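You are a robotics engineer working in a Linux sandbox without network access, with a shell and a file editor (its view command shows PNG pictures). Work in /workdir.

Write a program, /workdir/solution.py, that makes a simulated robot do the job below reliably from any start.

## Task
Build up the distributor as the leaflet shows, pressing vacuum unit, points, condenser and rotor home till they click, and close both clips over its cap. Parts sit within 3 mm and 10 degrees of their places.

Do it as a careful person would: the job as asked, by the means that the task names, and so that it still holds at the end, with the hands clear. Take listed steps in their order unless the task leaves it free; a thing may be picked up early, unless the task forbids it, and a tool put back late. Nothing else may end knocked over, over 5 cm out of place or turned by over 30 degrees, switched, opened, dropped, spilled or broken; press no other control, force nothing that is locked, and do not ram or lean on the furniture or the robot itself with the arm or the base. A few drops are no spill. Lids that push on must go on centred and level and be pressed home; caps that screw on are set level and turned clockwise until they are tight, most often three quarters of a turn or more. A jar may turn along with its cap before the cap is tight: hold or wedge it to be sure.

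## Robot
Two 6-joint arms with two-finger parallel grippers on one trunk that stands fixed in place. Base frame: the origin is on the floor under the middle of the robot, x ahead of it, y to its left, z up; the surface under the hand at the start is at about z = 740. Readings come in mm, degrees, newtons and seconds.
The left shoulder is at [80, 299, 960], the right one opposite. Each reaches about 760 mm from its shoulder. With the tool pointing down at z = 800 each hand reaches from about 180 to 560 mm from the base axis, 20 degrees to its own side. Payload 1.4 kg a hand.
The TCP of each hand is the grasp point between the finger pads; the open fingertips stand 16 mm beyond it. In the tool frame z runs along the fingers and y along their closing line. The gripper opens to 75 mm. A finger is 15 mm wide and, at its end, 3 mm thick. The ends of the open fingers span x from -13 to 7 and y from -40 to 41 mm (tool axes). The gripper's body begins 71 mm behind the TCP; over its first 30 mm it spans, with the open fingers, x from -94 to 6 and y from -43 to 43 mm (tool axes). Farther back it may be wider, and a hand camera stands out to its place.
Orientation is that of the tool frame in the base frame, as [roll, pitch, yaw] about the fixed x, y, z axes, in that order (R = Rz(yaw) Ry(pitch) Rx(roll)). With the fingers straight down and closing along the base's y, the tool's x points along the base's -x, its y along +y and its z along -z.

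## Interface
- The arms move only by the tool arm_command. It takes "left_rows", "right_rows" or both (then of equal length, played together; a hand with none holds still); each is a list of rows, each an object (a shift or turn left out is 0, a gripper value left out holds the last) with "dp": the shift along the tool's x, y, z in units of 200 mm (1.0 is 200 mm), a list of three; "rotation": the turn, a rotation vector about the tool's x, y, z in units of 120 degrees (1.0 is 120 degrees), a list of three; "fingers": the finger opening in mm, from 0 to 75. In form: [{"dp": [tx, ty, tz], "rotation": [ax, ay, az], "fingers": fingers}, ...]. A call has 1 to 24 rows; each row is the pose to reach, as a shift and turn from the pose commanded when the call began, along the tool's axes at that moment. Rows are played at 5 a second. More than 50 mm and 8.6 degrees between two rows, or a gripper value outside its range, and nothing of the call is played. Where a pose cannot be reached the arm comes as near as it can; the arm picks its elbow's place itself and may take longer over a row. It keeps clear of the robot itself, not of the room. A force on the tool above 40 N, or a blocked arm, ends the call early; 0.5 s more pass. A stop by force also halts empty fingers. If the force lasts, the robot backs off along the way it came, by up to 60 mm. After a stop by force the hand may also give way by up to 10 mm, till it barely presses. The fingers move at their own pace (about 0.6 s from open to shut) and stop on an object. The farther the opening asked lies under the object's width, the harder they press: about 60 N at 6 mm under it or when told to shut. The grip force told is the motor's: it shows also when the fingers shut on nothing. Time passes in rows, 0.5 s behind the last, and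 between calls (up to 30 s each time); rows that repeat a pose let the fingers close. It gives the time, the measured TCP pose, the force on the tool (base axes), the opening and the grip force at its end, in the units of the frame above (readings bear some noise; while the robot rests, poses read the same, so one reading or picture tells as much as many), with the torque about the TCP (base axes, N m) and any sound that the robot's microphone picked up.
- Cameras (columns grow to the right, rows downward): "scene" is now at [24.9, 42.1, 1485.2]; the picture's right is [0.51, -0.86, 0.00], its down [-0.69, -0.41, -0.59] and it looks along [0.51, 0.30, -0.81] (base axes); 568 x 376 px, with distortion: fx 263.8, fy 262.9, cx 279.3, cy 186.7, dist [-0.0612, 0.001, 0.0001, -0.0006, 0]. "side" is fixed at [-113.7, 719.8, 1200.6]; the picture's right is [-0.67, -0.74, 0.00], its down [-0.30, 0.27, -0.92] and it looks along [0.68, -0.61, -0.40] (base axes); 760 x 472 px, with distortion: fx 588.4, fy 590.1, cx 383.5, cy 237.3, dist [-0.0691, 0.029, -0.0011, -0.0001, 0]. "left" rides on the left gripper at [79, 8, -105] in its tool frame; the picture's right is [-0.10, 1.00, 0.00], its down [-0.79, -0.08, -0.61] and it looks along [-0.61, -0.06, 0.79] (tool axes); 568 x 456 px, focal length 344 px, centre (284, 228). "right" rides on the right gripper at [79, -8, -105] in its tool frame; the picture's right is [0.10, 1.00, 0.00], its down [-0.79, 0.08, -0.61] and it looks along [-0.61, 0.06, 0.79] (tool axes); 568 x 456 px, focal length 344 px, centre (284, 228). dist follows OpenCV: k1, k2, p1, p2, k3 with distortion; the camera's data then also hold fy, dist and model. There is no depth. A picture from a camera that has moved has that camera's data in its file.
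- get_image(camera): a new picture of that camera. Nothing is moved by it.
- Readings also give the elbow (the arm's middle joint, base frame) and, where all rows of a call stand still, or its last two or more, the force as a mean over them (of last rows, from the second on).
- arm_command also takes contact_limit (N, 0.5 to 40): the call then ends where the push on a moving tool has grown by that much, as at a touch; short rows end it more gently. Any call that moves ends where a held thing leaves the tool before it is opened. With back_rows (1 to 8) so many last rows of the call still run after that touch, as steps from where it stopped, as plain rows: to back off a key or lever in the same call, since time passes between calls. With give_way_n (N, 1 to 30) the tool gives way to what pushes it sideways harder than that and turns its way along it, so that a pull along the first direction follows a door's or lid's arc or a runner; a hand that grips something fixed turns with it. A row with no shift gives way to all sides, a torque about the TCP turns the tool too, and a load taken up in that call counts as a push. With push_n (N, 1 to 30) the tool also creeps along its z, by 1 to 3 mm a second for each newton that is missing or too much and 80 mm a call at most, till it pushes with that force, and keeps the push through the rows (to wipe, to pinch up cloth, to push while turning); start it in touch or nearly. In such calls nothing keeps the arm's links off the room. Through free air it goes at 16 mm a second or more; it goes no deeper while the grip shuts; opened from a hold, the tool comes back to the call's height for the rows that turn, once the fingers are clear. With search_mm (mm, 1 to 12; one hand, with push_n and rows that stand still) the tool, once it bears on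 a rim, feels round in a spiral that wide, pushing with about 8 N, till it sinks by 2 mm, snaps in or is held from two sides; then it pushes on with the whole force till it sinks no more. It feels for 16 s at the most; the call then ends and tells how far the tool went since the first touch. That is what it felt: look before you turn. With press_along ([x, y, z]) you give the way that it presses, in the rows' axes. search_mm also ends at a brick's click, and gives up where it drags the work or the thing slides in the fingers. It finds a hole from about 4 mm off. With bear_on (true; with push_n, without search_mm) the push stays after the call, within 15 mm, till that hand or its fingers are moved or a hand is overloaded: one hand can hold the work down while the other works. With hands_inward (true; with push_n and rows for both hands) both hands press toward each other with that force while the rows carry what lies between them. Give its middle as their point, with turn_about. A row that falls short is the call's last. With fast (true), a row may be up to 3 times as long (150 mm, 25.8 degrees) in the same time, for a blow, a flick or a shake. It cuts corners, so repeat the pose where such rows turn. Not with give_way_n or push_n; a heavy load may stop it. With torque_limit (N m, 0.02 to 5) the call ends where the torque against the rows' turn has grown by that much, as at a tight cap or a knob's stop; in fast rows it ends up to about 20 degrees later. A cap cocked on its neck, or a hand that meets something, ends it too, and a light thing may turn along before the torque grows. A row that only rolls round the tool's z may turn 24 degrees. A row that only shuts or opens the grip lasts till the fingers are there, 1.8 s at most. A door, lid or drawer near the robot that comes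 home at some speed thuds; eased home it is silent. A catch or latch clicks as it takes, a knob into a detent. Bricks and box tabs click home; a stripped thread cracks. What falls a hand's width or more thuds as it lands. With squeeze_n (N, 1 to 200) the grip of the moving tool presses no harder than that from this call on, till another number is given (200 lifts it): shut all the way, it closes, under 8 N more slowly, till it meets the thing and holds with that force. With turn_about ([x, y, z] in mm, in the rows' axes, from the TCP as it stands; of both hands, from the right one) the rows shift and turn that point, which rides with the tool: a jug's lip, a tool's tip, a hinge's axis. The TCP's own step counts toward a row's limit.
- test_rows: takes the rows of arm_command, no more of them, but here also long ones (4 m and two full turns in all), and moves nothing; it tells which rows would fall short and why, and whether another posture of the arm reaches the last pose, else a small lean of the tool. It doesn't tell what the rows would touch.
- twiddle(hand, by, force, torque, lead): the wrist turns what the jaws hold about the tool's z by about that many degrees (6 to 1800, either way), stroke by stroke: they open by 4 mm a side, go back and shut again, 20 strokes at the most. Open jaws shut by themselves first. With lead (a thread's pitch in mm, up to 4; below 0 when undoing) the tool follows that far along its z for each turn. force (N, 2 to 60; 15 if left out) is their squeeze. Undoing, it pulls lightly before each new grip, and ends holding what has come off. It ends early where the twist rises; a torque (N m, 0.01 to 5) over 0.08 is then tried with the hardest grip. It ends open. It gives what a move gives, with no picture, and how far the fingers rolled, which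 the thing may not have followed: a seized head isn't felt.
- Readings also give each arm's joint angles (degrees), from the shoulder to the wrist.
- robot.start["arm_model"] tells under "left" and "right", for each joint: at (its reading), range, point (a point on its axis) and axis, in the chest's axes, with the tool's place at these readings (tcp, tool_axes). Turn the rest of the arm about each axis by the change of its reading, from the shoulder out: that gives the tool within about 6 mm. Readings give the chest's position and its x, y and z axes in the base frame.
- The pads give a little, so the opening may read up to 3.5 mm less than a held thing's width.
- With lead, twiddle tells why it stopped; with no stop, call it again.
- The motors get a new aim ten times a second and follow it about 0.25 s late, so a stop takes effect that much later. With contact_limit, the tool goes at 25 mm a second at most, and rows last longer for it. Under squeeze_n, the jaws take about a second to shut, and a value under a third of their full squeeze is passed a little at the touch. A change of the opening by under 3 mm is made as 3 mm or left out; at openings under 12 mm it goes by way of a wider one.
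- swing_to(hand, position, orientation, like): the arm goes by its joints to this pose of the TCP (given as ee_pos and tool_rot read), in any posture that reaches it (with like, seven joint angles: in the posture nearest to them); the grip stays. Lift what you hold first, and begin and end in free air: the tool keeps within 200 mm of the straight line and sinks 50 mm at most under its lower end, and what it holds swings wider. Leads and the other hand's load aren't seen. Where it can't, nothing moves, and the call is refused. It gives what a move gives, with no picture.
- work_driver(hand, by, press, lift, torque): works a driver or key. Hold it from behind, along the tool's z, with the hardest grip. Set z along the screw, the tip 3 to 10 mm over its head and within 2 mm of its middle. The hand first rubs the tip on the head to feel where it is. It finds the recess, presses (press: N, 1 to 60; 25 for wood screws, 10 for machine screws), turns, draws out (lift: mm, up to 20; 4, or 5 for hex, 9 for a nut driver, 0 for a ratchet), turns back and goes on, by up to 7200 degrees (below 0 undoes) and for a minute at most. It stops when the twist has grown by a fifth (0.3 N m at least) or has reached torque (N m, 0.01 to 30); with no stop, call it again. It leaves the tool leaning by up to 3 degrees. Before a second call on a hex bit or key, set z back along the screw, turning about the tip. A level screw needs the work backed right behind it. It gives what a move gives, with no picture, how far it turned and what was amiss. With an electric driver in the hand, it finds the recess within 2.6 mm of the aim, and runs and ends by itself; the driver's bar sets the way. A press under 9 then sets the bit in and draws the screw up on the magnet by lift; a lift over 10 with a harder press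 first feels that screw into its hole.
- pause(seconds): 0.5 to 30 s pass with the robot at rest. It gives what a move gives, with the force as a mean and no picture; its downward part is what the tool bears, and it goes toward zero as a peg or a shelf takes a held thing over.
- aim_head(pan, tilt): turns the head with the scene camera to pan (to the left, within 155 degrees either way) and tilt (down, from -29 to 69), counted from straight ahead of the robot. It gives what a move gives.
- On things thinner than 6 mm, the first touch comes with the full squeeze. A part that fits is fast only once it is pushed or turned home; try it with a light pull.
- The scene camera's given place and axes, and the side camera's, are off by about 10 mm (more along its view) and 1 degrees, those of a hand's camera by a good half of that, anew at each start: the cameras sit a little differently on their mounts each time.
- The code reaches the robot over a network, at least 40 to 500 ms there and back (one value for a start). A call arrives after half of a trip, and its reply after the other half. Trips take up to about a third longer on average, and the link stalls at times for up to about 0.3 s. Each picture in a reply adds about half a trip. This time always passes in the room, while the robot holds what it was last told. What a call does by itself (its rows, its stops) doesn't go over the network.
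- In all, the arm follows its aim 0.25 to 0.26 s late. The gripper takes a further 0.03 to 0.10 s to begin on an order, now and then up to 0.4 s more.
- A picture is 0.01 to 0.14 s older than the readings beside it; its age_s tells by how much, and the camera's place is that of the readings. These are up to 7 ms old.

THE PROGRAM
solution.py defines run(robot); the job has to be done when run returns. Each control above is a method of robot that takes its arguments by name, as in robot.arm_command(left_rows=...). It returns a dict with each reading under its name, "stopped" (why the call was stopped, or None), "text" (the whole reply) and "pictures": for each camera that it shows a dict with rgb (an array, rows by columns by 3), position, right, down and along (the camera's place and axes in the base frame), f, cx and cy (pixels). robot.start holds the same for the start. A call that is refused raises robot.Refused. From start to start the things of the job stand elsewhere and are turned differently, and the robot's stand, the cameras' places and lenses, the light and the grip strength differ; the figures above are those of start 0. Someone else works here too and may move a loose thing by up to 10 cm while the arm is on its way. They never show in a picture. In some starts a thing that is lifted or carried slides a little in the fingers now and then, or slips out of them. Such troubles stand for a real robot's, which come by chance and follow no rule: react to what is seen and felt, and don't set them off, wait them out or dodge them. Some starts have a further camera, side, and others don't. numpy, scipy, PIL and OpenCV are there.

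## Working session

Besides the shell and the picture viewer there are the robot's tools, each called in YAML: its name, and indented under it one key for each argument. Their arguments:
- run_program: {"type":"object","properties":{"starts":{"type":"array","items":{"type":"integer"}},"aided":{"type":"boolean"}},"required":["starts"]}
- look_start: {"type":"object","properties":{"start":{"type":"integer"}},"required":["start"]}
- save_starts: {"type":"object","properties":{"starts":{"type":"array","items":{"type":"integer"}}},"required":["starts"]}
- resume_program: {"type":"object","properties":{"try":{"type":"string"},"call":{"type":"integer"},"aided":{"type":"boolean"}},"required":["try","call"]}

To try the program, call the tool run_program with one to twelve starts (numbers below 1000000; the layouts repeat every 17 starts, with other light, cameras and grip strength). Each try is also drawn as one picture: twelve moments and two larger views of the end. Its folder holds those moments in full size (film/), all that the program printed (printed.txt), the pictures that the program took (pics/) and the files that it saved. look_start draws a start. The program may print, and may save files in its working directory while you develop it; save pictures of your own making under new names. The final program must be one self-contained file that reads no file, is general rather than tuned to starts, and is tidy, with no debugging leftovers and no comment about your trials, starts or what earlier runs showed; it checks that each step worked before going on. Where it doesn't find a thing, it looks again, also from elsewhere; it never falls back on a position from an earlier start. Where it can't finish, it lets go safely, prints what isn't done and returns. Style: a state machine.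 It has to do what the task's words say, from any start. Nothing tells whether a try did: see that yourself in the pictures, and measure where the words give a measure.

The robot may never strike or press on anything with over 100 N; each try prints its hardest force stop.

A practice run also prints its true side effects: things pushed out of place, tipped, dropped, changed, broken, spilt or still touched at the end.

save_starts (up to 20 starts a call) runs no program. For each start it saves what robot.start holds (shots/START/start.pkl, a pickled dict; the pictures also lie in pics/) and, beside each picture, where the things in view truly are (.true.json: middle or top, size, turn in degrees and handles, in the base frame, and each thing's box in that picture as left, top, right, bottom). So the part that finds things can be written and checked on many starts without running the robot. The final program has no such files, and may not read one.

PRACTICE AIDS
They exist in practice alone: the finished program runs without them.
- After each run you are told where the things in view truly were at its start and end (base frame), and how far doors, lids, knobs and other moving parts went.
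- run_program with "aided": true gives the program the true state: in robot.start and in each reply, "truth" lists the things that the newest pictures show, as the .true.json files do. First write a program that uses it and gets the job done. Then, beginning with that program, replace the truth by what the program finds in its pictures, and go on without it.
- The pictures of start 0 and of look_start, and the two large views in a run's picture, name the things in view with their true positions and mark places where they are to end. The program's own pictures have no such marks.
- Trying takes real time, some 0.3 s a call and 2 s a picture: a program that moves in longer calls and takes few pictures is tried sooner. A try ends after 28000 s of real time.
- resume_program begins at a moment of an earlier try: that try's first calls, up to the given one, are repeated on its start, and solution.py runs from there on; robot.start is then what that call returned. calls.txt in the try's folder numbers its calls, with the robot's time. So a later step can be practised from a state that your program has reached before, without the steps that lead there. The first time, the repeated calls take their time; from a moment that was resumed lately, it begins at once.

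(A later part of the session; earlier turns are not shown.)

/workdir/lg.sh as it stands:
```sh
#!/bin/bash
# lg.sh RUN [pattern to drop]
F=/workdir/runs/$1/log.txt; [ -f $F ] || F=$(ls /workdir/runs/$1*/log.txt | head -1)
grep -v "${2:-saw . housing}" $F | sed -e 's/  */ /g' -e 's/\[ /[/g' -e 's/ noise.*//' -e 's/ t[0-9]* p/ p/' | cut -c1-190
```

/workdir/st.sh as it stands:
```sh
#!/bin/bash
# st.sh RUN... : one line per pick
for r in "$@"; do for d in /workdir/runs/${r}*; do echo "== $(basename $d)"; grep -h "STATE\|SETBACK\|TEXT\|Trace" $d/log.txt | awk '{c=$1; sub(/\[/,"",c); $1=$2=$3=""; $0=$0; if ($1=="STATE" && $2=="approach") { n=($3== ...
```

```bash
cd /workdir && ./st.sh 054_start124 054_start122 054_start121 054_start119; ./lg.sh 054_start124 | awk '{c=substr($1,2)+0} c>=95 && c<=200' | head -230
```

```text
== 054_start124
start 
83 vacuum l 21/24:insert press * 
120 plate l 10/10:insert bed_in 
155 points l 18/18:set_down 
176 points l 27/-39:set_down 
196 points l 0/0:insert press STOP STOP STOP shift_grip <240:  the fingers did not close on the points as they should> set_down 
251 points l 0/0:<262:  the fingers did not close on the points as they should> 
264 points l 27/27:<273:  the fingers did not close on the points as they should> 
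275 points l 0/0:
278 points l 0/0:<286:  the fingers did not close on the points as they should> 
288 points l 0/0:
291 points l 0/0:<298:  the fingers did not close on the points as they should> 
300 points l 27/27:<310:  the fingers did not close on the points as they should> 
312 points l 0/0:
315 points l 0/0:<325:  the fingers did not close on the points as they should> 
327 points l 0/0:insert press STOP insert press STOP shift_grip press STOP STOP STOP shift_grip <399:  the points does not click> set_down give_up 
== 054_start122
start 
42 vacuum r 25/24:insert press * 
76 plate r -10/-10:insert bed_in 
127 points r 45/45:
130 points r 45/45:set_down 
150 points r 27/-39:<154:  the right arm was stopped: out of reach> <156:  the right arm was stopped: out of reach> 
157 points r 0/0:set_down 
175 points r -36/30:STOP <188:  the right arm was stopped: stopped in row 6 (right hand): the held thing left the tool; the commanded pose is now the measured one> seek 
196 points r 27/-39:set_down 
217 points r -18/48:
220 points r -27/39:set_down 
239 points r 0/0:
242 points r 0/0:insert press * 
272 condenser r 45/45:set_down 
291 condenser r 0/0:insert press * 
333 cap r 0/0:set_down 
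354 shaft r 45/-20:insert bed_in 
387 shaft r 0/0:insert bed_in 
412 weight r 10/10:<422:  the fingers do not get round the weight> 
424 weight r 10/10:set_down 
444 weight r 0/0:insert bed_in 
472 weight r 41/41:set_down 
493 weight r 0/0:insert bed_in 
526 rotor r -10/-10:insert press * orient 
562 cap r 0/0:insert bed_in close_clip * close_clip * review finish 
== 054_start121
start 
30 weight l 0/0:set_down 
52 vacuum r 24/23:insert press * 
87 plate l 30/30:insert bed_in 
119 points l 45/-21:set_down 
139 points r 9/9:insert press * 
173 condenser l 27/27:
179 condenser l 27/27:insert <196:  the left arm cannot reach a pose> set_down 
204 condenser r 0/1:insert press * 
237 shaft r -6/-6:set_down 
256 shaft r 45/-20:
259 shaft r 15/-50:insert bed_in 
287 shaft r 10/9:insert bed_in 
318 weight r 10/10:insert bed_in 
348 weight r 20/19:insert bed_in 
376 rotor r 0/1:insert press * orient 
411 cap r 0/1:insert bed_in close_clip * close_clip * review finish 
== 054_start119
start 
31 shaft l -6/-5:set_down 
52 vacuum l 24/24:insert press STOP * 
86 plate l 10/10:insert bed_in 
120 points l 27/-39:set_down 
140 points l 0/0:insert press * 
173 condenser l 0/0:insert press * 
208 shaft l 18/-50:insert bed_in 
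240 shaft l 10/10:insert bed_in 
271 weight l 20/20:insert bed_in 
302 weight l 24/24:set_down 
322 weight l 20/20:insert bed_in 
354 rotor l 0/0:insert press * orient 
389 cap l -10/-10:<399:  the fingers do not get round the cap> orient 
406 cap l -10/-10:insert bed_in close_clip * close_clip * review finish 
[95 p32] glide [0.2 0.9 -0.7] lag [-0.2 0.3 -0.3 0.1 0.4 -0. ]
[97 p32] glide [-0.8 0. -0.5] lag [-0.1 -0.7 -0.4 0.3 0.1 0.1]
[99 p33] held vacuum unit 0.39 0.77 1.00 vs prior [-0.24 -0.2 -0.39 -1.11 -0.2 0.05] open 44.4
[99 p33] STATE convey 
[99 p33] STATE line_up vacuum unit left tilt 23/23 w45.6 cost 1.7 final True firm True shoved False from [366.06 316.37 761.78] to [498.04 176.88 794.08]
[101 p34] held vacuum unit 0.42 0.77 1.00 vs prior [-0.18 -0.13 -0.42 -0.23 -0.5 -0.18] open 44.4
[101 p34] SIGHT miss [-38.25 -3.4 3.07] rot [-1.1 -0.4 -0.3] F [0.4 -0.3 0.1] truth [([413.0, 172.0, 797.0], -91.0, 90)]
[102 p34] glide [-1.1 -0.2 -0.4] lag [-0.3 0.5 -0.3 0.1 0.4 -0.2]
[103 p35] held vacuum unit 0.40 0.68 1.00 vs prior [-0.1 -0.06 -0.48 0.36 -0.41 -0.49] open 44.4
[103 p35] SIGHT miss [-21.88 0.61 -0.47] rot [-0.6 0.4 0.1] F [-0.6 -0.8 -0.6] truth [([430.0, 176.0, 794.0], -90.0, 90)]
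[103 p35] STATE insert 
[104 p35] glide [-1.3 -0.4 -0.7] lag [0.2 0.5 -0.4 -0.1 0.3 -0.2]
[105 p35] glide [-0.3 -1.5 0.1] lag [-0.5 0.6 -0.5 0.1 -0.3 -0.2]
[106 p35] glide [-0.8 -1.3 0.3] lag [-0.5 0.8 -0.8 0.5 -0.3 -0.2]
[107 p35] glide [-1.5 -1.1 0.2] lag [-0.5 0.7 -0.7 0.3 -0.3 -0.2]
[108 p35] glide [0.6 -1.8 1.2] lag [-0.5 0.5 -0.4 0. -0.3 -0.3]
[109 p35] glide [-4.6 -0.1 -0.1] lag [-0.5 0.8 -0.6 -0.8 -0.3 -0.3]
[110 p35] wiggle [-11.1 -0.2 -0.6] -> [-1.6 -0.4 0.3] F [-2.3 1.8 -2. ]
[111 p36] held vacuum unit 0.39 0.41 1.00 vs prior [0.03 -0.14 -0.54 -0.92 -0.11 -0.02] open 44.4
[111 p36] SIGHT miss [-1.76 0.16 0.18] rot [1.2 -0.8 0.2] F [-2.3 1.8 -2. ] truth [([450.0, 175.0, 794.0], -90.0, 91)]
[112 p36] glide [-1.4 -0.3 -0. ] lag [-0.4 0.6 -0.5 -0.2 -0.6 -0.5]
[112 p36] STATE press 
[113 p36] wiggle [-1.4 -0.1 -0.2] -> [0.1 1. -0.4] F [-5.7 1. -0.3]
[114 p36] push 8 miss [-0.3 0.7 0.7] F [-3. -1.5 -0.3] clicks 0
[115 p36] push 14 miss [0.2 2. 1. ] F [-1.2 -0.3 -2.6] clicks 0
[116 p36] TEXT None snap [] []
[116 p36] push 19 miss [1.3 1.8 0.1] F [-2.7 -0.2 -3.8] clicks 1
[116 p36] STATE release 
[117 p36] push 0 miss [-1.1 0.4 -0.3] F [-1.6 1. -1.6] clicks 1
[119 p36] glide [0. 0.3 -0.5] lag [0. -0.8 -0.4 0.2 -0. -0.1]
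[120 p36] STATE check 
[120 p36] STATE choose 
[120 p36] STATE approach plate left tilt 10/10 w23.2 cost 0.5 final True firm True shoved False from [468.43 24.01 748.76] to [528.89 177.01 814. ]
[123 p37] saw l plate 0.57 0.80 1.00 at [467.54 23.03 749. ] miss [0.03 0.02 0.02 0.13 -0.22 -0. ]
[123 p37] STATE grip 
[124 p37] glide [0.2 0.4 1.7] lag [0.1 0.8 0.3 -0.5 -0.3 0.3]
[125 p38] saw l plate 0.57 0.76 0.95 at [467.77 23.44 748.98] miss [-0.45 -0.63 -0.09 0.15 -0.18 0.26]
[126 p38] glide [2.1 -2.5 2.4] lag [0.2 0.9 -0.1 -0.3 -0.3 0.3]
[127 p38] glide [-0.1 -0.8 1.3] lag [0.2 1.1 0.3 -0.3 -0.2 0.4]
[128 p38] glide [0.4 -0.3 1.1] lag [-0.2 1. 0.7 -0.7 -0.2 0.1]
[129 p38] glide [0.1 -0.8 1.7] lag [-0.3 -0.3 -0.1 -0.1 -0.1 -0.4]
[130 p38] glide [0.4 -0.2 1.3] lag [-0.2 0.8 -0.1 -0.1 0.3 -0.4]
[132 p38] glide [-0.5 1.2 -3.3] lag [-0.2 -1.1 -0.2 0. 0.1 -0.2]
[134 p39] held plate 0.57 0.72 0.89 vs prior [-0.67 -0.01 0.45 0.62 -0.76 0.56] open 22.6
[134 p39] STATE convey 
[134 p39] STATE line_up plate left tilt 9/9 w23.2 cost 0.6 final True firm True shoved False from [467.77 23.44 748.98] to [528.89 177.01 814. ]
[137 p40] held plate 0.57 0.78 0.89 vs prior [-0.66 -0.08 0.36 0.59 -0.51 0.71] open 22.6
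[137 p40] SIGHT miss [0.03 0.81 36.09] rot [0. -0. -0.1] F [-4.6 0.8 -2.5] truth [([508.0, 175.0, 859.0], -90.0, 1)]
[138 p40] glide [1.9 0.5 1.7] lag [-0.1 0.7 0.7 -0.4 0.3 0.2]
[139 p41] held plate 0.55 0.78 0.89 vs prior [-0.53 -0.06 -0.02 0.53 -0.16 0.67] open 22.6
[139 p41] SIGHT miss [2.36 -0.05 19.94] rot [-0.4 -0.4 0.2] F [-0.6 0.6 -0.7] truth [([511.0, 175.0, 843.0], -90.0, 1)]
[139 p41] STATE insert 
[140 p41] glide [-0.6 0.7 -1.3] lag [0.3 0.7 0.4 -0.3 0.2 0. ]
[141 p41] glide [-0.5 -1.2 -2.6] lag [0.2 0.4 0.5 -0.2 -0.2 -0. ]
[142 p41] glide [-1. 0.4 -2.8] lag [-0.2 -0.9 0.1 -0.1 0.4 0.3]
[143 p41] glide [0.6 -0.3 0.7] lag [0.3 -0.9 0.4 -0.6 0.3 -0. ]
[144 p41] glide [0.7 -0.3 -0.2] lag [0.2 -0.7 0.4 -0.2 0.2 -0.3]
[145 p41] glide [-0.6 -0. -0.4] lag [0.1 0.9 0.1 -0.1 0. -0.3]
[146 p41] wiggle [-0.6 0. 1.6] -> [0.5 1. -0.6] F [0. 0.1 0.5]
[147 p42] held plate 0.53 0.63 0.84 vs prior [-0.17 -0.01 -0.38 0.49 -0.81 1.26] open 22.6
[147 p42] SIGHT miss [0.4 0.83 -0.18] rot [0.8 0.3 -0.2] F [0. 0.1 0.5] truth [([509.0, 176.0, 823.0], -90.0, 0)]
[148 p42] glide [0.4 0.3 0.5] lag [-0.3 -0.7 0.6 -0.4 -0.5 -0.1]
[148 p42] STATE bed_in 
[149 p42] wiggle [0.5 0.4 0.4] -> [-0.5 0.4 -0.3] F [1.1 -1.1 4.3]
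[150 p43] held plate 0.53 0.58 0.82 vs prior [0.18 0.14 -1.25 0.24 -0.6 1.24] open 22.6
[150 p43] SIGHT miss [-0.41 -0.41 0.51] rot [-0.1 0.1 0.5] F [1.1 -1.1 4.3] truth [([508.0, 175.0, 823.0], -89.0, 0)]
[150 p43] STATE release 
[151 p43] push 0 miss [-0.2 -0.6 0.1] F [1.7 -1.1 -0.3] clicks 1
[153 p43] glide [-2.1 0.2 -4.9] lag [-0. -0.9 -0.8 0.4 0.1 -0.1]
[154 p43] STATE check 
[155 p44] saw l plate 0.54 0.73 0.97 at [524.72 176.9 823.05] miss [-0.26 -0.14 0.17 0.08 0.08 0.37]
[155 p44] STATE choose 
[155 p44] STATE approach points left tilt 18/18 w28 cost 9.7 final False firm True shoved False from [433.6 245.8 747. ] to [362.3 154.08 747.45]
[159 p45] saw l plate 0.49 0.07 0.26 at [524.71 176.94 822.99] miss [-0.41 -0.25 -0.05 -0.04 -0.04 -1.33]
[159 p45] saw l points 0.56 0.42 1.00 at [433.76 245.86 746.99] miss [0. 0.1 0. 0.03 -0. -0. ]
[159 p45] STATE grip 
[160 p45] glide [0.1 0.1 -0.9] lag [0.3 0.5 0.6 -0.5 -0.2 0.1]
[161 p46] saw l points 0.56 0.29 1.00 at [433.74 245.74 746.96] miss [0.49 0.06 0.29 0.02 0.04 -0.05]
[162 p46] glide [-1.9 1.8 -1.7] lag [0.5 0.2 0.6 -0.8 0.2 0.3]
[163 p46] glide [3.7 -2.4 1.9] lag [0.2 0.4 -0.1 -0.1 0.2 0.3]
[164 p46] glide [-1.3 -0.3 0.1] lag [-0.4 0.6 0.1 0.2 -0. -0.1]
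[165 p46] glide [-2. 0.6 -0. ] lag [-0.4 0.7 -0.4 0.1 -0.4 -0.4]
[166 p46] glide [-0.4 0.3 -0.7] lag [-0.3 0.4 -0.1 -0.5 -0.1 -0.1]
[168 p46] glide [-0.9 0.9 -1.3] lag [-0.1 -0.7 -0.5 0.5 -0. -0. ]
[170 p47] held points 0.58 0.26 0.98 vs prior [-0.09 -0.01 -0.22 0.34 -0.47 -0.19] open 27.1
[170 p47] STATE convey 
[170 p47] STATE set_down points left tilt 18/18 w28 cost 8.9 final False firm True shoved False from [433.74 245.74 746.96] to [362.31 154.08 747.46]
[172 p48] held points 0.58 0.40 0.98 vs prior [-0.04 -0.06 -0.17 0.24 -0.34 -0. ] open 26.9
[173 p48] glide [0.2 -0.5 1.6] lag [-0.4 1. -0.1 0. -0.3 -0.1]
[174 p48] glide [-2.4 0.9 1.5] lag [-0.3 1.4 -0.2 -0.7 -0.2 -0.1]
[176 p48] glide [-1.8 -0.2 -1.7] lag [-0.5 -0.8 -0.4 0.4 -0.1 -0.4]
[176 p48] STATE choose 
[176 p48] STATE approach points left tilt 27/-39 w28 cost 2.1 final False firm True shoved False from [358.83 146.32 747. ] to [386.13 -0.59 743.32]
[179 p49] saw l points 0.52 0.45 1.00 at [355.32 148.76 747.04] miss [-0. -0.47 0. -0.07 -0. -0.01]
[179 p49] STATE grip 
[180 p49] glide [0.9 -0.4 0.7] lag [-0.2 0.5 0.7 -0.7 0.4 -0.4]
[181 p50] saw l points 0.54 0.46 1.00 at [355.66 148.89 747.09] miss [-0.51 -0.63 -0.39 -0.05 -0.13 0.03]
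[182 p50] glide [-0.8 -0.6 -0. ] lag [-0.3 0.5 0.8 -1. 0.5 -0.6]
[183 p50] glide [-1.9 -2.3 1.7] lag [-0.7 0.9 0.5 -1. 0.5 -0.4]
[184 p50] glide [-1. -2.5 1.5] lag [-0.6 0.7 0.2 -1.6 0.6 0.4]
[185 p50] glide [-1.1 -2.2 1.6] lag [-0.6 0.9 0.7 -1.1 0.6 0.4]
[186 p50] glide [-1. -2.3 1.7] lag [-0.6 0.9 0.5 -0.8 0.6 0.4]
[188 p50] glide [-0.3 0.9 -0.3] lag [-0.1 -0.5 -0.4 0.4 0.3 0.1]
[190 p51] held points 0.49 0.66 0.98 vs prior [0.06 -0.1 -0.55 -0.15 -0.26 -0.35] open 26.9
[190 p51] STATE convey 
[190 p51] STATE set_down points left tilt 26/-40 w28 cost 1.6 final False firm True shoved False from [355.66 148.89 747.09] to [386.13 -0.59 743.32]
[192 p52] held points 0.51 0.68 0.98 vs prior [0.19 -0.05 -0.98 -0.09 0.25 0.26] open 26.9
[193 p52] glide [-0.7 -0.5 0. ] lag [0.2 0.8 0.1 -0.2 -0.1 0.2]
[194 p52] glide [-0.4 -0. 0.7] lag [-0.3 0.9 -0.1 -0.3 0.4 -0.1]
[196 p52] glide [-2.6 -1. -2.8] lag [-0.5 -1.1 -0.1 0.1 0.4 -0.6]
[196 p52] STATE choose 
[196 p52] STATE approach points left tilt 0/0 w28 cost 0.0 final True firm True shoved False from [384.4 -3.58 748.5 ] to [529.04 202.37 817.97]
[199 p53] saw l points 0.51 0.49 1.00 at [385.47 -2. 748.53] miss [0. 0.01 0.28 0.05 -0.03 -0. ]
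[199 p53] STATE grip 
[200 p53] glide [0.9 -1.1 0. ] lag [-0.2 0.5 0.6 -0.5 -0.1 -0.1]
```

View /workdir/runs/054_start124/film.png

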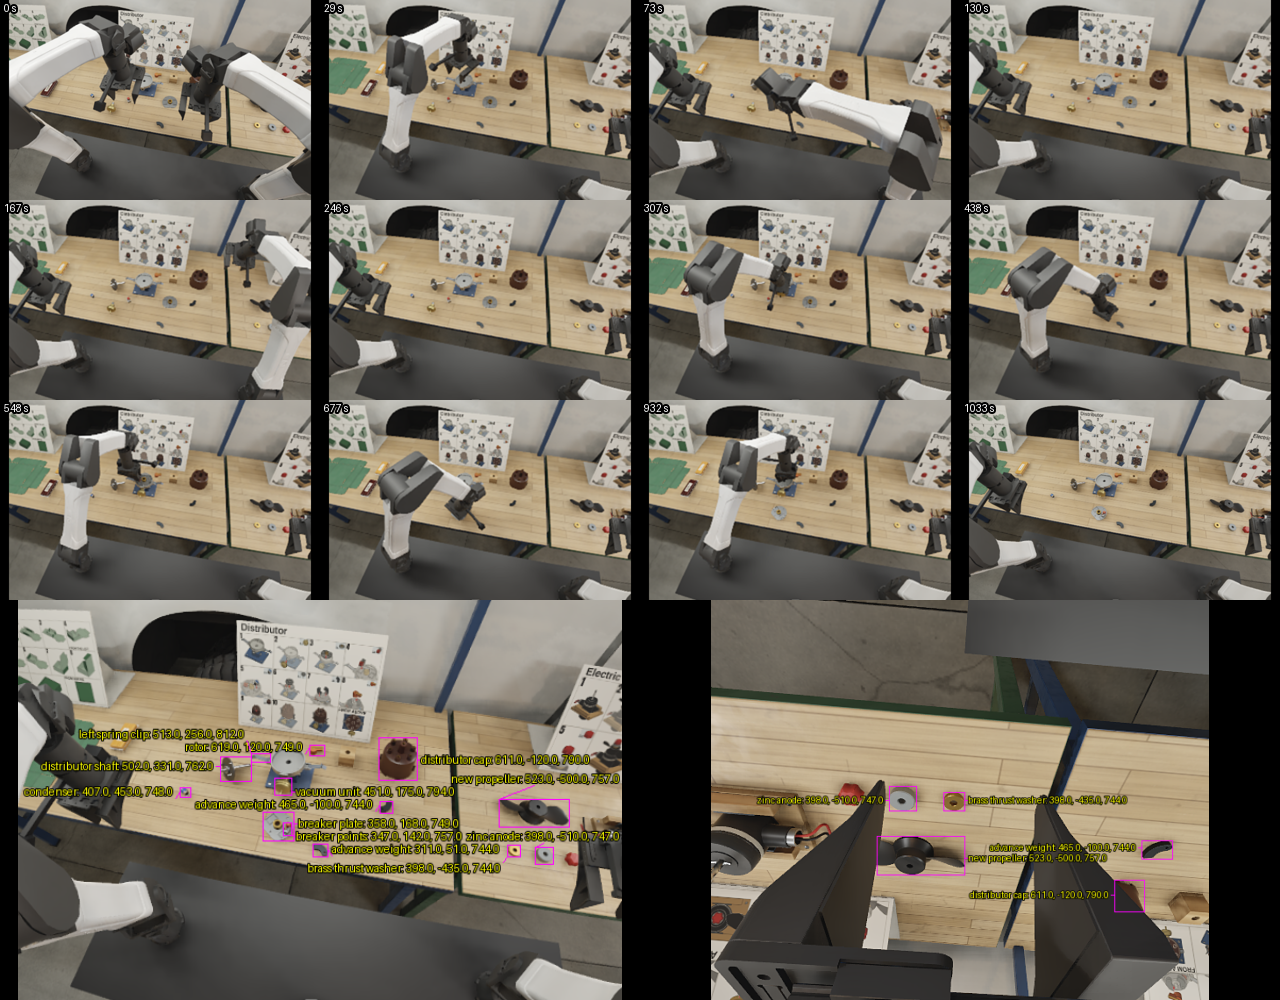

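```bash
cd /workdir && ./lg.sh 054_start124 | awk '{c=substr($1,2)+0} c>=208 && c<=266' | head -130
```

```text
[208 p54] glide [-0.8 1.2 -2.5] lag [-0.1 -1. 0. -0. -0.2 -0.2]
[210 p55] held points 0.48 0.55 0.99 vs prior [-0.02 -0.22 -0.95 0.03 0.03 0.73] open 27.1
[210 p55] STATE convey 
[210 p55] STATE line_up points left tilt 0/0 w28 cost 0.9 final True firm True shoved False from [385.56 -1.78 748.58] to [529.04 202.37 817.97]
[213 p56] held points 0.48 0.55 0.98 vs prior [0.07 -0.38 -0.66 -0.15 -0.15 1.34] open 26.9
[213 p56] saw l plate 0.58 0.79 0.97 at [524.44 177.31 822.94] miss [-0.32 0.59 -0.21 -0.21 -0.25 0.76]
[213 p56] SIGHT miss [0.01 -1.13 27.69] rot [0.4 0.3 -1.2] F [-1.6 0.3 0.6] truth [([512.0, 198.0, 855.0], -90.0, 1)]
[214 p56] glide [2.5 0.4 3.2] lag [-0.2 -0.4 0.8 -0.4 -0.2 0.2]
[215 p57] held points 0.48 0.60 0.98 vs prior [-0.09 -0.3 -0.49 -0.13 -0.18 1.17] open 26.9
[215 p57] saw l plate 0.56 0.76 0.94 at [524.35 177.39 822.98] miss [-0.18 0.22 0.13 0.1 -0.23 0.24]
[215 p57] SIGHT miss [3.05 0.34 15.04] rot [-0.1 -0.5 0.1] F [2.8 0.5 0.6] truth [([515.0, 200.0, 843.0], -89.0, 1)]
[215 p57] STATE insert 
[216 p57] glide [-0.7 1.2 -2.7] lag [-0. 0.6 0.2 0.1 -0.2 0.2]
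[217 p57] glide [-1.8 0.3 -0.6] lag [0.3 0.6 -0.2 -0.2 -0.1 0.1]
[218 p57] glide [2.7 -1.9 -0.9] lag [0.2 -0. 0.7 -0.3 -0.1 -0. ]
[219 p57] glide [0.8 0.6 -2.8] lag [-0.1 -0.9 0.4 0.1 0.4 0.2]
[220 p57] glide [-1.6 0.2 0.7] lag [0.3 -0.8 0.3 -0.3 0.3 -0.1]
[221 p57] wiggle [-1.7 0.2 1.6] -> [-0.2 1. -0.9] F [-2.4 0.6 1.7]
[222 p58] held points 0.48 0.61 0.96 vs prior [0. 0. -0. 0. 0. 0.] open 26.9
[222 p58] saw l plate 0.54 0.73 0.91 at [524.51 177.26 822.96] miss [0.52 -0.33 -0.02 -0.17 -0.12 0.71]
[222 p58] SIGHT miss [-0.14 1.1 1.16] rot [4.2 -0.2 0.5] F [-2.4 0.6 1.7] truth [([512.0, 200.0, 828.0], -89.0, 1)]
[223 p58] glide [0.1 0.6 1.6] lag [-0.3 0.6 1. -0.9 -0.6 -0.2]
[223 p58] STATE press 
[224 p58] wiggle [0.1 0.7 1.6] -> [-0.4 1.1 1.1] F [-1.6 0.3 4.1]
[225 p58] push 8 miss [-0.3 0.4 1.2] F [-0.8 0.5 5.6] clicks 1
[226 p58] push 14 miss [-0.4 -0.2 0.8] F [-0.5 1.1 6. ] clicks 1
[227 p58] push 19 miss [-0.3 0.4 0.9] F [0.6 0.6 6.2] clicks 1
[228 p58] push 24 miss [-0.1 1.1 1. ] F [-1.1 0.6 5.6] clicks 1
[229 p58] push 24 miss [-0. 1.8 1. ] F [0.5 1.1 6.1] clicks 1
[230 p58] push 24 miss [-0.1 1.6 1.1] F [-0.6 0.3 3.7] clicks 1
[231 p58] push 29 miss [-0.4 0.5 0.8] F [-2.9 -0.1 5.4] clicks 1
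[232 p58] push 29 miss [-0.1 1.1 1. ] F [-2.6 0.5 4.5] clicks 1
[233 p58] push 29 miss [0.1 1. 1.4] F [2. 1.4 7.3] clicks 1
[234 p58] TEXT stopped in row 9 (left hand): the arm was blocked (hand on something outside); the commanded pose is now the measured one None [] []
[234 p58] push 34 miss [-1.7 0.8 1.2] F [1.3 -1.1 1.9] clicks 1
[235 p58] TEXT stopped in row 9 (left hand): the arm was blocked (hand on something outside); the commanded pose is now the measured one None [] []
[235 p58] push 34 miss [-1.9 1.7 1. ] F [1.5 -1.1 1.5] clicks 1
[236 p58] TEXT stopped in row 9 (left hand): the arm was blocked (hand on something outside); the commanded pose is now the measured one None [] []
[236 p58] push 34 miss [-2.1 0.1 1.1] F [1.3 -0.9 3.3] clicks 1
[236 p58] STATE shift_grip 
[237 p58] push 0 miss [-1.1 1.2 -0.4] F [1.3 -0.6 3.5] clicks 1
[239 p58] glide [0.4 0.9 -3.9] lag [-0.3 -0.8 -0.5 0.8 -0.9 -0.2]
[240 p58] SETBACK shift_grip the fingers did not close on the points as they should
[240 p58] STATE recover 
[242 p58] glide [-1.4 3.5 -14.5] lag [0. -1.5 -1.5 1.8 -1.7 0.3]
[242 p58] STATE convey 
[242 p58] STATE set_down points left tilt -4/-4 w28 cost 0.3 final False firm True shoved False from [385.58 -1.76 748.58] to [358.83 146.32 740.46]
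[247 p59] held points 0.51 0.26 1.00 vs prior [2.54 -0.24 -2.18 0.18 0.14 -0.64] open 31.7
[248 p59] glide [-4. 1.5 2.8] lag [0. 1.3 0.2 -1.4 0.7 -0.3]
[249 p59] glide [-3.2 1.8 7.3] lag [-0.1 2.1 0.8 -3.5 0.6 -0.4]
[251 p59] glide [-2. 1.4 -2. ] lag [0.3 -0.6 -0.8 0.6 0.4 0.4]
[251 p59] STATE choose 
[251 p59] STATE approach points left tilt 0/0 w28 cost 0.3 final True firm True shoved False from [358.83 146.32 748.5 ] to [528.33 202.77 817.88]
[254 p60] saw l points 0.51 0.16 1.00 at [356.72 151.55 748.55] miss [-0. -0.01 0.59 -0.06 0. -0. ]
[254 p60] STATE grip 
[255 p60] glide [-2.2 0.4 -1.2] lag [-0.2 0.6 0.2 -0.4 -0.1 0.3]
[256 p61] saw l points 0.47 0.17 1.00 at [356.55 151.65 748.67] miss [0.31 0.05 1.26 -0.11 0. 0.22]
[257 p61] glide [-1. 0.2 -0.6] lag [-0.3 0.4 0.5 -0.9 0.2 0.2]
[258 p61] glide [-0. 0.2 -1.2] lag [-0.2 0.2 0.4 -0.6 -0.2 -0.2]
[259 p61] glide [-1.6 1.3 -1.2] lag [-0. -0.7 -0.4 0.2 -0.1 -0.1]
[260 p61] glide [-2.3 1.4 -1.2] lag [0.4 -0.8 -0.3 0.1 0.3 0.2]
[261 p61] glide [1.2 -0.4 0.1] lag [0.3 -0.6 -0.1 -0.2 0.2 0.1]
[262 p61] SETBACK grip the fingers did not close on the points as they should
[262 p61] STATE recover 
[264 p61] glide [-1.6 0.9 -0.6] lag [-0.2 -0.5 -0.5 0.2 -0.3 -0.3]
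[264 p61] STATE choose 
[264 p61] STATE approach points left tilt 27/27 w28 cost 1.8 final True firm True shoved False from [356.55 151.65 748.67] to [528.32 202.79 817.88]
[266 p62] saw l points 0.51 0.15 1.00 at [359.84 152.71 748.58] miss [-0.01 -0.03 1.16 -0.21 0.04 -0. ]
[266 p62] STATE grip 
```

```bash
cd /workdir && cat src/d_arm.py
```

```text
# ----------------------------------------------------------------------------------------------
# The arms: kinematics, and moves that allow for soft joints with friction
# ----------------------------------------------------------------------------------------------

JOINT_LOW = np.array([-148, -88, 22, -88, 2, -118.0])
JOINT_HIGH = np.array([173, 118, 175, 88, 178, 118.0])
STIFFNESS = np.array([80, 80, 80, 10, 10, 10]) * DEG
FRICTION = np.array([0.32, 0.7, 0.32, 0.27, 0.35, 0.3])
BACKLASH = 0.1
FOREARM, FOREARM_ANGLE = math.hypot(245, 60), heading((245, 60))

# An arm's errors: the shift of its foot, its joints' zeros, their sag per metre of lever, and the
# step from the wrist's nominal tool to the fingers.
ERRORS_MEAN = np.array([0] * 9 + [0, 1.5, 0.3, 4.5, 4.5, 0] + [-1.9, 0, -1.8, 0, 0, 0])
ERRORS_SPREAD = np.array([9, 9, 6] + [1.5, 1.5, 1.5, 2.5, 2, 2] + [0.01, 0.8, 0.8, 2.5, 3, 0.01]
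                         + [1, 1, 1.5, 0.2, 0.2, 0.2])


class Setback(Exception):
    """A step did not go as planned."""


def link_frames(side, joints):
    """The frames of the six joints and of the tool."""
    frames = [pose(rz(-side * joints[0]), (60, 300 * side, 960))]
    for link in ((ry(joints[1]), (20, 0, 0)), (ry(joints[2] - 90), (0, 0, 264)), (ry(joints[3] - 90), (245, 0, 60)),
                 (rx(side * (joints[4] - 90)), (0, 0, -74)), (rz(side * joints[5]),), (DOWN, (-44, 0, -166.3))):
        frames.append(frames[-1] @ pose(*link))
    return np.array(frames)


def joint_axes(side, frames):
    return frames[range(6), :3, [2, 1, 1, 1, 0, 2]] * np.array([-side, 1, 1, 1, side, side])[:, None]


def joint_slopes(side, frames, frame):
    """The step that a frame on the hand takes, in its own axes, per degree of each joint."""
    axes = joint_axes(side, frames)
    shifts = np.cross(axes, frame[:3, 3] - frames[:6, :3, 3]) * DEG
    return np.hstack([shifts @ frame[:3, :3], axes @ frame[:3, :3]]).T


def levers(side, joints):
    """The lever of the hand's weight about each joint, in metres."""
    frames = link_frames(side, joints)
    reach, axes = carry(frames[6], (-34, 0, -100)) - frames[:6, :3, 3], joint_axes(side, frames)
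    return (reach[:, 0] * axes[:, 1] - reach[:, 1] * axes[:, 0]) / 1000


def nominal_joints(side, tool):
    """The joint angles for a tool pose, or None where it is out of reach."""
    wrist = carry(tool, (-44, 0, -166.3)) - (60, 300 * side, 960)
    turn = rz(-heading(wrist)) @ tool[:3, :3] @ DOWN
    pitch, roll = heading((turn[2, 2], turn[0, 2])), -math.asin(min(max(turn[1, 2], -1), 1)) / DEG
    out, up = math.hypot(*wrist[:2]) - 20 + 74 * sin(pitch), wrist[2] + 74 * cos(pitch)
    straight = (out ** 2 + up ** 2 - 264 ** 2 - FOREARM ** 2) / (2 * 264 * FOREARM)
    if abs(straight) > 1:
        return None
    bend = math.acos(straight) / DEG
    shoulder = heading((up, out)) - heading((264 + FOREARM * straight, FOREARM * sin(bend)))
    elbow = bend + FOREARM_ANGLE
    return np.array([-side * heading(wrist), shoulder, elbow, wrap(pitch - shoulder - elbow + 180),
                     90 + side * roll, side * heading((turn[1, 1], turn[1, 0]))])


def joint_room(joints):
    """How many degrees the joint nearest to its limit has left."""
    return -1.0 if joints is None else float(np.minimum(joints - JOINT_LOW, JOINT_HIGH - joints).min())


def nominal_mount(side):
    along = unit([-0.6092, -0.0597 * side, 0.7907])
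    down = unit(np.cross(along, [-0.0975 * side, 0.9952, 0]))
    return pose(np.array([np.cross(down, along), down, along]).T, (79.3, 7.7 * side, -104.8))


class Link:
    """The line to the robot: keeps the newest readings and counts the clicks heard, less the pops."""

    def __init__(self, robot):
        self.robot, self.readings, self.clicks = robot, robot.start, 0

    def call(self, control, **arguments):
        try:
            self.readings = getattr(self.robot, control)(**arguments)
        except self.robot.Refused as refusal:
            raise Setback(f"{control} was refused: {refusal}") from None
        return self.listen(self.readings)

    def listen(self, reply):
        heard = str(reply.get("heard"))
        self.clicks += heard.count("snap") + heard.count("click") - heard.count("pop")
        return reply

    def picture(self, camera):
        return Picture(self.listen(self.robot.get_image(camera=camera))["pictures"][camera])


class Arm:
    """One arm. Joint angles are those that it reads; poses are the true ones, as far as known."""

    def __init__(self, link, name):
        self.link, self.name, self.side = link, name, 1 if name == "left" else -1
        self.foot = np.array([60, 300 * self.side, TABLE])
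        self.errors = ERRORS_MEAN.copy()
        self.mount = nominal_mount(self.side)
        self.lead, self.drift, self.slack = np.array([FRICTION, -FRICTION]), np.zeros(6), np.zeros(6)
        self.aim, self.aim_known = self.joints, False
        self.load, self.tweak, self.barred = None, np.eye(4), []

    def reading(self, key):
        return self.link.readings[f"{self.name}_{key}"]

    @property
    def joints(self):
        turn = Rotation.from_euler("xyz", self.reading("tool_rot"), degrees=True).as_matrix()
        joints = np.delete(self.reading("joint angles"), 2)
        frames = link_frames(self.side, joints)
        slopes = joint_slopes(self.side, frames, frames[6])
        miss = step_between(frames[6], pose(turn, self.reading("ee_pos")))
        trust = slopes.T * [0.2, 0.2, 0.2, 1, 1, 1]
        return joints + np.linalg.solve(trust @ slopes + np.eye(6), trust @ miss) + self.slack

    @property
    def opening(self):
        return self.reading("opening")

    @property
    def tool(self):
        return self.tool_at(self.joints) @ self.tweak

    def true_frames(self, joints):
        frames = link_frames(self.side, joints + self.errors[3:9] + self.errors[9:15] * levers(self.side, joints))
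        frames[:, :3, 3] += self.errors[:3]
        frames[6] = frames[6] @ step_pose(self.errors[15:])
        return frames

    def tool_at(self, joints):
        return self.true_frames(joints)[6]

    def camera_slopes(self, joints):
        """The camera's pose, and the step that it takes for each of the arm's errors."""
        frames = self.true_frames(joints)
        camera = frames[6] @ self.mount
        slopes = joint_slopes(self.side, frames, camera)
        return camera, np.hstack([np.vstack([camera[:3, :3].T, np.zeros((3, 3))]), slopes,
                                  slopes * levers(self.side, joints), adjoint(inv(self.mount))])

    def joints_for(self, tool):
        """The joint angles that truly put the tool there, or None."""
        bare = shift(*-self.errors[:3]) @ tool @ inv(step_pose(self.errors[15:]))
        joints = nominal_joints(self.side, bare)
        if joints is None:
            return None
        joints -= self.errors[3:9]
        return joints - self.errors[9:15] * levers(self.side, joints)

    def reach(self, tool):
        joints = self.joints_for(tool @ inv(self.tweak))
        if joint_room(joints) < 0:
            raise Setback(f"the {self.name} arm cannot reach a pose")
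        return joints

    def strain(self, force, point, joints=None):
        """How far the joints must be aimed beyond their places to press with a force at a point."""
        slopes = joint_slopes(self.side, self.true_frames(self.joints if joints is None else joints), pose(at=point))
        return slopes[:3].T @ force / (1000 * DEG * STIFFNESS)

    def burden(self):
        """The strain that carries the load."""
        if self.load is None:
            return np.zeros(6)
        return self.strain(self.load.kind.weight * UP, carry(self.tool, self.load.middle))

    def play(self, aims, fingers=None, **options):
        """Aims the joints at these angles in turn, five a second."""
        steps, last, self.drift = [], self.aim, np.zeros(6)
        for aim in aims:
            aim = np.clip(aim, JOINT_LOW - [0, 0, 4, 0, 0, 0], JOINT_HIGH)
            way = step_between(link_frames(self.side, last)[6], link_frames(self.side, aim)[6])
            count = math.ceil(max(norm(way[:3]) / 44, norm(way[3:]) / 8, 0.5))
            steps += list(np.linspace(last, aim, count + 1)[1:])
            last = aim
        self.take_up_slack(steps)
        for first in range(0, len(steps), 24):
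            start = link_frames(self.side, self.aim)[6]
            ways = [step_between(start, link_frames(self.side, aim)[6]) for aim in steps[first:first + 24]]
            rows = [{"dp": (way[:3] / 200).tolist(), "rotation": (way[3:] / 120).tolist()} for way in ways]
            if fingers is not None:
                rows[0]["fingers"] = float(fingers)
            reply = self.link.call("arm_command", **{f"{self.name}_rows": rows}, **options)
            self.aim = steps[first + len(rows) - 1]
            if reply["stopped"] or "out of reach" in reply["text"]:
                self.aim, self.aim_known = self.joints, False
                self.barred += [self.aim] * ("would meet" in reply["text"])
                raise Setback(f"the {self.name} arm was stopped: {reply['stopped'] or 'out of reach'}")

    def take_up_slack(self, aims):
        """Follows the backlash of the first joint, the one that no weight holds to one side."""
        link, drag = self.joints[0], FRICTION[0] - BACKLASH
        motor = link - self.slack[0]
        for aim in aims:
            motor = np.clip(motor, aim[0] - drag, aim[0] + drag)
            link = np.clip(link, motor - BACKLASH, motor + BACKLASH)
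        self.slack[0] = link - motor

    def swing(self, joints):
        """Goes to these joint angles through free air, which also makes the aim known."""
        tool = link_frames(self.side, joints)[6]
        angles = Rotation.from_matrix(tool[:3, :3]).as_euler("xyz", degrees=True)
        self.take_up_slack([joints])
        reply = self.link.call("swing_to", hand=self.name, position=tool[:3, 3].tolist(),
                               orientation=angles.tolist(), like=np.insert(joints, 2, 0).tolist())
        self.aim_known = not reply["stopped"]
        self.aim = joints if self.aim_known else self.joints

    def set_fingers(self, opening, **options):
        self.play([self.aim] * 4, fingers=min(max(opening, 0), 75), **options)

    def line(self, goal, pace):
        """Joint angles along a straight line to a tool pose, at so many millimetres a row."""
        start = self.tool
        way = step_between(start, goal)
        count = math.ceil(max(norm(way[:3]), 3 * norm(way[3:]), 0.01) / pace)
        return [self.reach(blend(start, goal, k / count)) for k in range(1, count + 1)]

    def follow(self, path, load=0, free=True):
        """Goes along joint angles, aiming each joint ahead by as much as friction holds it back."""
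        start, strain = self.joints, self.burden() + load
        lag = self.aim - start - self.burden()
        leads = np.where(self.drift == [[1], [-1]], lag, self.lead)
        lead, ways, place, aims = np.clip(lag, leads[1], leads[0]), np.zeros(6), start, []
        for index, joints in enumerate(path):
            ahead = path[min(index + 3, len(path) - 1)] - place
            ways = np.where(np.abs(ahead) > 0.06, np.sign(ahead), ways)
            lead = np.select([ways > 0, ways < 0], leads, lead)
            if not aims:
                rows = math.ceil(np.abs(start + lead + strain - self.aim).max() / 0.4)
                aims += list(np.linspace(self.aim, start + lead + strain, min(rows, 6) + 1)[1:])
            aims.append(joints + lead + strain)
            place = joints
        self.play(aims)
        if free:
            lag = self.aim - self.joints - strain
            self.drift = ways * (ways * (self.joints - start) > 0.1) * (np.abs(lag) < FRICTION + 1)
            self.lead += 0.2 * (self.drift == [[1], [-1]]) * (lag - self.lead)

    def bear(self, stages, point):
        """Eases the aim from stage to stage, each of them joint angles and a force to press with at a point."""
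        aims = [self.aim]
        for joints, force in stages:
            strain = self.strain(force, point)
            aim = joints + strain + np.clip(2 * strain, self.lead[1], self.lead[0]) + self.burden()
            aims += list(np.linspace(aims[-1], aim, min(math.ceil(np.abs(aim - aims[-1]).max() / 0.8), 6) + 2)[1:])
        self.play(aims[1:])

    def go(self, corners):
        """Goes briskly from one set of joint angles to the next, and slows down toward the last."""
        path, self.drift = [self.joints], np.zeros(6)
        for corner in corners:
            way = step_between(self.tool_at(path[-1]), self.tool_at(corner))
            count = math.ceil(max(norm(way[:3]) / 28, norm(way[3:]) / 6.5, np.abs(corner - path[-1]).max() / 6) - 0.02)
            path += list(np.linspace(path[-1], corner, count + 1)[1:])
        if len(path) > 1:
            self.follow(path[1:-1] + [path[-2] + share * (path[-1] - path[-2]) for share in (0.6, 0.85, 1)], free=False)

    def glide(self, goal, pace=1.5, free=True):
        """Goes straight to a pose. Free means that nothing ought to touch the hand on its way."""
        self.follow(self.line(goal, pace), free=free)
        if free and self.miss(goal) > 15:
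            raise Setback(f"the {self.name} hand is held up")

    def miss(self, goal):
        return norm(carry(self.tool - goal, (0, 0, 10)))

    def settle(self, goal, tolerance):
        """Glides to a pose, and again while the readings show the fingertips too far from it."""
        for _ in range(4):
            self.glide(goal)
            if self.miss(goal) < tolerance:
                break
```

```bash
cd /workdir && cat g2.py | head -40; python3 g2.py 054_start124 "[57,58]" x; sed -n 1,140p src/f_plan.py
```

```text
# g2.py RUN [pic nos] : whole pictures with the recorded fits
from g1 import *
run=sys.argv[1]; nos=eval(sys.argv[2]); P=pics(run); F=fits(run); out=[]
for n in nos:
    pic=Picture(P[n]); im=np.ascontiguousarray(P[n]['rgb'][:,:,::-1]).copy()
    for d in F:
        if d['pic']==n and len(sys.argv)<4:
            for p in Outline(pic,mesh_of(d['kind']),d['frame'],[(mesh_of(k),f) for k,f in d['others']],4).pixels: cv2.circle(im,tuple(np.round(p*8).astype(int)),6,(0,0,255) if d['label']=='not' else (0,255,0),-1,cv2.LINE_AA,3)
    cv2.putText(im,f"p{n}",(2,14),0,.5,(0,255,255),1); out.append(im)
cv2.imwrite('v/a.png',tile(out,3 if len(out)!=4 else 2))
# ----------------------------------------------------------------------------------------------
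# Planning: room for the hand, routes, viewpoints, grasps and the seats of the parts
# ----------------------------------------------------------------------------------------------

# The hand in the tool's axes: the corners of its fingers, and rounded boxes for its body, motor and camera.
HAND_CORNERS = np.array([[x, side * thick, z] for z, far, thick in zip(FINGER_Z, FINGER_REACH, FINGER_THICK)
                         for x in (far, FINGER_NEAR) for side in (-1, 1)])
CAMERA_MIDDLE, CAMERA_RADIUS = np.array([84, 0, -112]), 25
HAND_LOW = np.array([[[-94, -50, -105]], [[-44, 0, -170]], [[0, -8, -112]]])
HAND_HIGH = np.array([[[12, 50, -66]], [[-44, 0, -105]], [[84, 8, -112]]])
HAND_ROUNDING = np.array([[0], [38], [CAMERA_RADIUS]])
CAMERA_CORNERS = np.array([[x, y, z] for x, z in ((92, -103), (105, -116)) for y in (-25, 25)])
STAND_FRONT, STAND_TOP, SHOULDER_RADIUS, WRIST_RADII = 161, 856, 55, np.array([54, 42, 38])
FINGERTIP, SHOVE_OPENING, HOVER = np.array([2.5, 0, 16]), 6, 55


def box_gap(points, low, high):
    beyond = np.maximum(np.maximum(low - points, points - high), 0)
    return np.sqrt(np.einsum("...i,...i", beyond, beyond))


def hand_gaps(points, opening):
    """The distances from the hand to points in the tool's axes."""
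    x, y, z = points.T
    beside = np.abs(y) - opening / 2
    finger = np.array([np.maximum(0.74 * (np.interp(z, FINGER_Z, FINGER_REACH) - x), x - FINGER_NEAR),
                       np.maximum(-beside, beside - np.interp(z, FINGER_Z, FINGER_THICK)), np.maximum(z - 16, -71 - z)])
    finger = np.linalg.norm(np.maximum(finger, 0), axis=0) + np.minimum(finger.max(axis=0), 0)
    return np.minimum(finger, (box_gap(points, HAND_LOW, HAND_HIGH) - HAND_ROUNDING).min(axis=0))


def hand_corners(opening):
    return HAND_CORNERS + np.sign(HAND_CORNERS * [0, 1, 0]) * opening / 2


def bench_gap(tool, opening):
    """The height of the hand's lowest point over the bench."""
    lowest = min((hand_corners(opening) @ tool[2, :3]).min(), CAMERA_MIDDLE @ tool[2, :3] - CAMERA_RADIUS)
    return lowest + tool[2, 3] - TABLE


def stand_gap(arm, joints, opening):
    """The room that hand and wrist have to the robot's stand and shoulders, and to where it has refused to go on."""
    frames = link_frames(arm.side, joints)
    x, y, z = carry(frames[6], np.vstack([hand_corners(opening), CAMERA_CORNERS])).T
    shoulders = np.hypot(x - arm.foot[0], np.abs(y) - abs(arm.foot[1])) - SHOULDER_RADIUS
    wrist = np.vstack([frames[3:5, :3, 3], carry(frames[6], (-44, 0, -135))])
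    wrist = box_gap(wrist, -math.inf, (STAND_FRONT, math.inf, STAND_TOP)) - WRIST_RADII
    return min(np.maximum(x - STAND_FRONT, z - STAND_TOP).min(), shoulders.min(), wrist.min(),
               *(2 * np.abs(joints - barred).max() for barred in arm.barred))


def things_gap(things, tool, opening, enough=30):
    """The least distance from the hand to some things; more than enough is not told apart."""
    gap, back = enough, inv(tool)
    for thing, apart in zip(things, hand_gaps(carry(back, np.reshape([t.middle for t in things], (-1, 3))), opening)):
        if apart < thing.kind.mesh.radius + gap:
            gap = min(gap, hand_gaps(carry(back @ thing.frame, thing.kind.cloud), opening).min())
    return gap


def points_gap(things, points, enough):
    gap = enough
    for thing in things:
        local = carry(inv(thing.frame), points)
        local = local[box_gap(local, thing.kind.mesh.low, thing.kind.mesh.high) < gap]
        if len(local):
            gap = min(gap, thing.kind.tree.query(local, distance_upper_bound=gap)[0].min())
    return gap


def arm_gap(things, arm, joints, opening, floor=0):
    """The room that the arm and its load have at these joint angles."""
    frames = arm.true_frames(joints)
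    tool, forearm = frames[6], np.linspace(frames[2, :3, 3], frames[3, :3, 3], 6)
    gap = min(bench_gap(tool, opening) - floor, things_gap(things, tool, opening), stand_gap(arm, joints, opening) - 4,
              points_gap(things, np.vstack([forearm, frames[4, :3, 3]]), 80) - 50)
    if arm.load:
        mesh = arm.load.kind.mesh
        points = carry(tool @ arm.load.frame, mesh.cloud(mesh.radius / 5))
        gap = min(gap, points[:, 2].min() - TABLE - floor, points_gap(things, points, 30))
    return gap


def raised(arm, tool, height):
    """Joint angles that hold the tool so much higher, drawn in as far as the arm's reach demands."""
    inward = unit((arm.foot - tool[:3, 3]) * [1, 1, 0])
    for drawn in np.arange(0, 2.01, 0.125) * height:
        joints = arm.joints_for(shift(*(height * UP + drawn * inward)) @ tool)
        if joint_room(joints) > 1:
            return joints
    return None


def withdrawn(tool, height):
    """The tool drawn back along its fingers by up to 24 mm, and from there upward."""
    return shift(0, 0, max(height - 24, 0)) @ tool @ shift(0, 0, -min(height, 24))


def descent(tool):
    return [withdrawn(tool, height) for height in (0, 11, 24, 38, HOVER)]


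def route(things, arm, goal, floor=0, care=1.0):
    """Joint angles that lead clear of everything to the goal: aside if need be, up, across and down."""
    start, opening = arm.joints, arm.opening
    ends = [(joints, arm.tool_at(joints), arm_gap(things, arm, joints, opening, floor)) for joints in (start, goal)]

    def clear(a, b):
        way = step_between(arm.tool_at(a), arm.tool_at(b))
        for joints in np.linspace(a, b, math.ceil(max(norm(way[:3]) / 15, np.abs(b - a).max() / 5)) + 1)[1:]:
            place = arm.tool_at(joints)[:3, 3]
            needed = min(24, *(min(gap - 2, 5) + 0.15 * max(norm((place - tool[:3, 3]) * [1, 1, 0.3]) - 12, 0)
                               for _, tool, gap in ends))
            if arm_gap(things, arm, joints, opening, floor) < min(needed, care * needed):
                return False
        return True

    cruise = 160 if norm((ends[0][1] - ends[1][1])[:2, 3]) > 60 else 0
    levels = TABLE + np.concatenate([np.arange(cruise, 361, 40), np.arange(cruise - 40, -1, -40)])
    for sidestep in [np.zeros(3)] + [45 * rz(course)[:, 0] for course in range(0, 360, 45)]:
        aside = arm.joints_for(shift(*sidestep) @ ends[0][1]) if sidestep.any() else start
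        for level in levels if aside is start or joint_room(aside) > 1 and clear(start, aside) else []:
            corners = [joints if tool[2, 3] > level else raised(arm, arm.tool_at(joints), level - tool[2, 3])
                       for joints, (_, tool, _) in zip((aside, goal), ends)]
            if all(corner is not None for corner in corners):
                path = [aside, *corners, goal]
                if clear(*corners) and clear(*path[:2]) and clear(*path[2:]):
                    return path[aside is start:]
    return None


def viewpoints(things, arm, point, distance, floor=0):
    """Joint angles from which the arm's camera shows a point clear of the fingers, the best first."""
    found, outward = [], heading(point - arm.foot)
    for turn, tilt in itertools.product(range(-100, 101, 25), (-15, 0, 15, 30, 42)):
        rot = rz(outward + turn) @ ry(-tilt) @ DOWN
        eye = point - distance * rot @ [-sin(19), 0, cos(19)]
        place = eye - rot @ arm.mount[:3, 3]
        joints = arm.joints_for(pose(rot, place)) if norm((place - arm.foot)[:2]) > 175 else None
```

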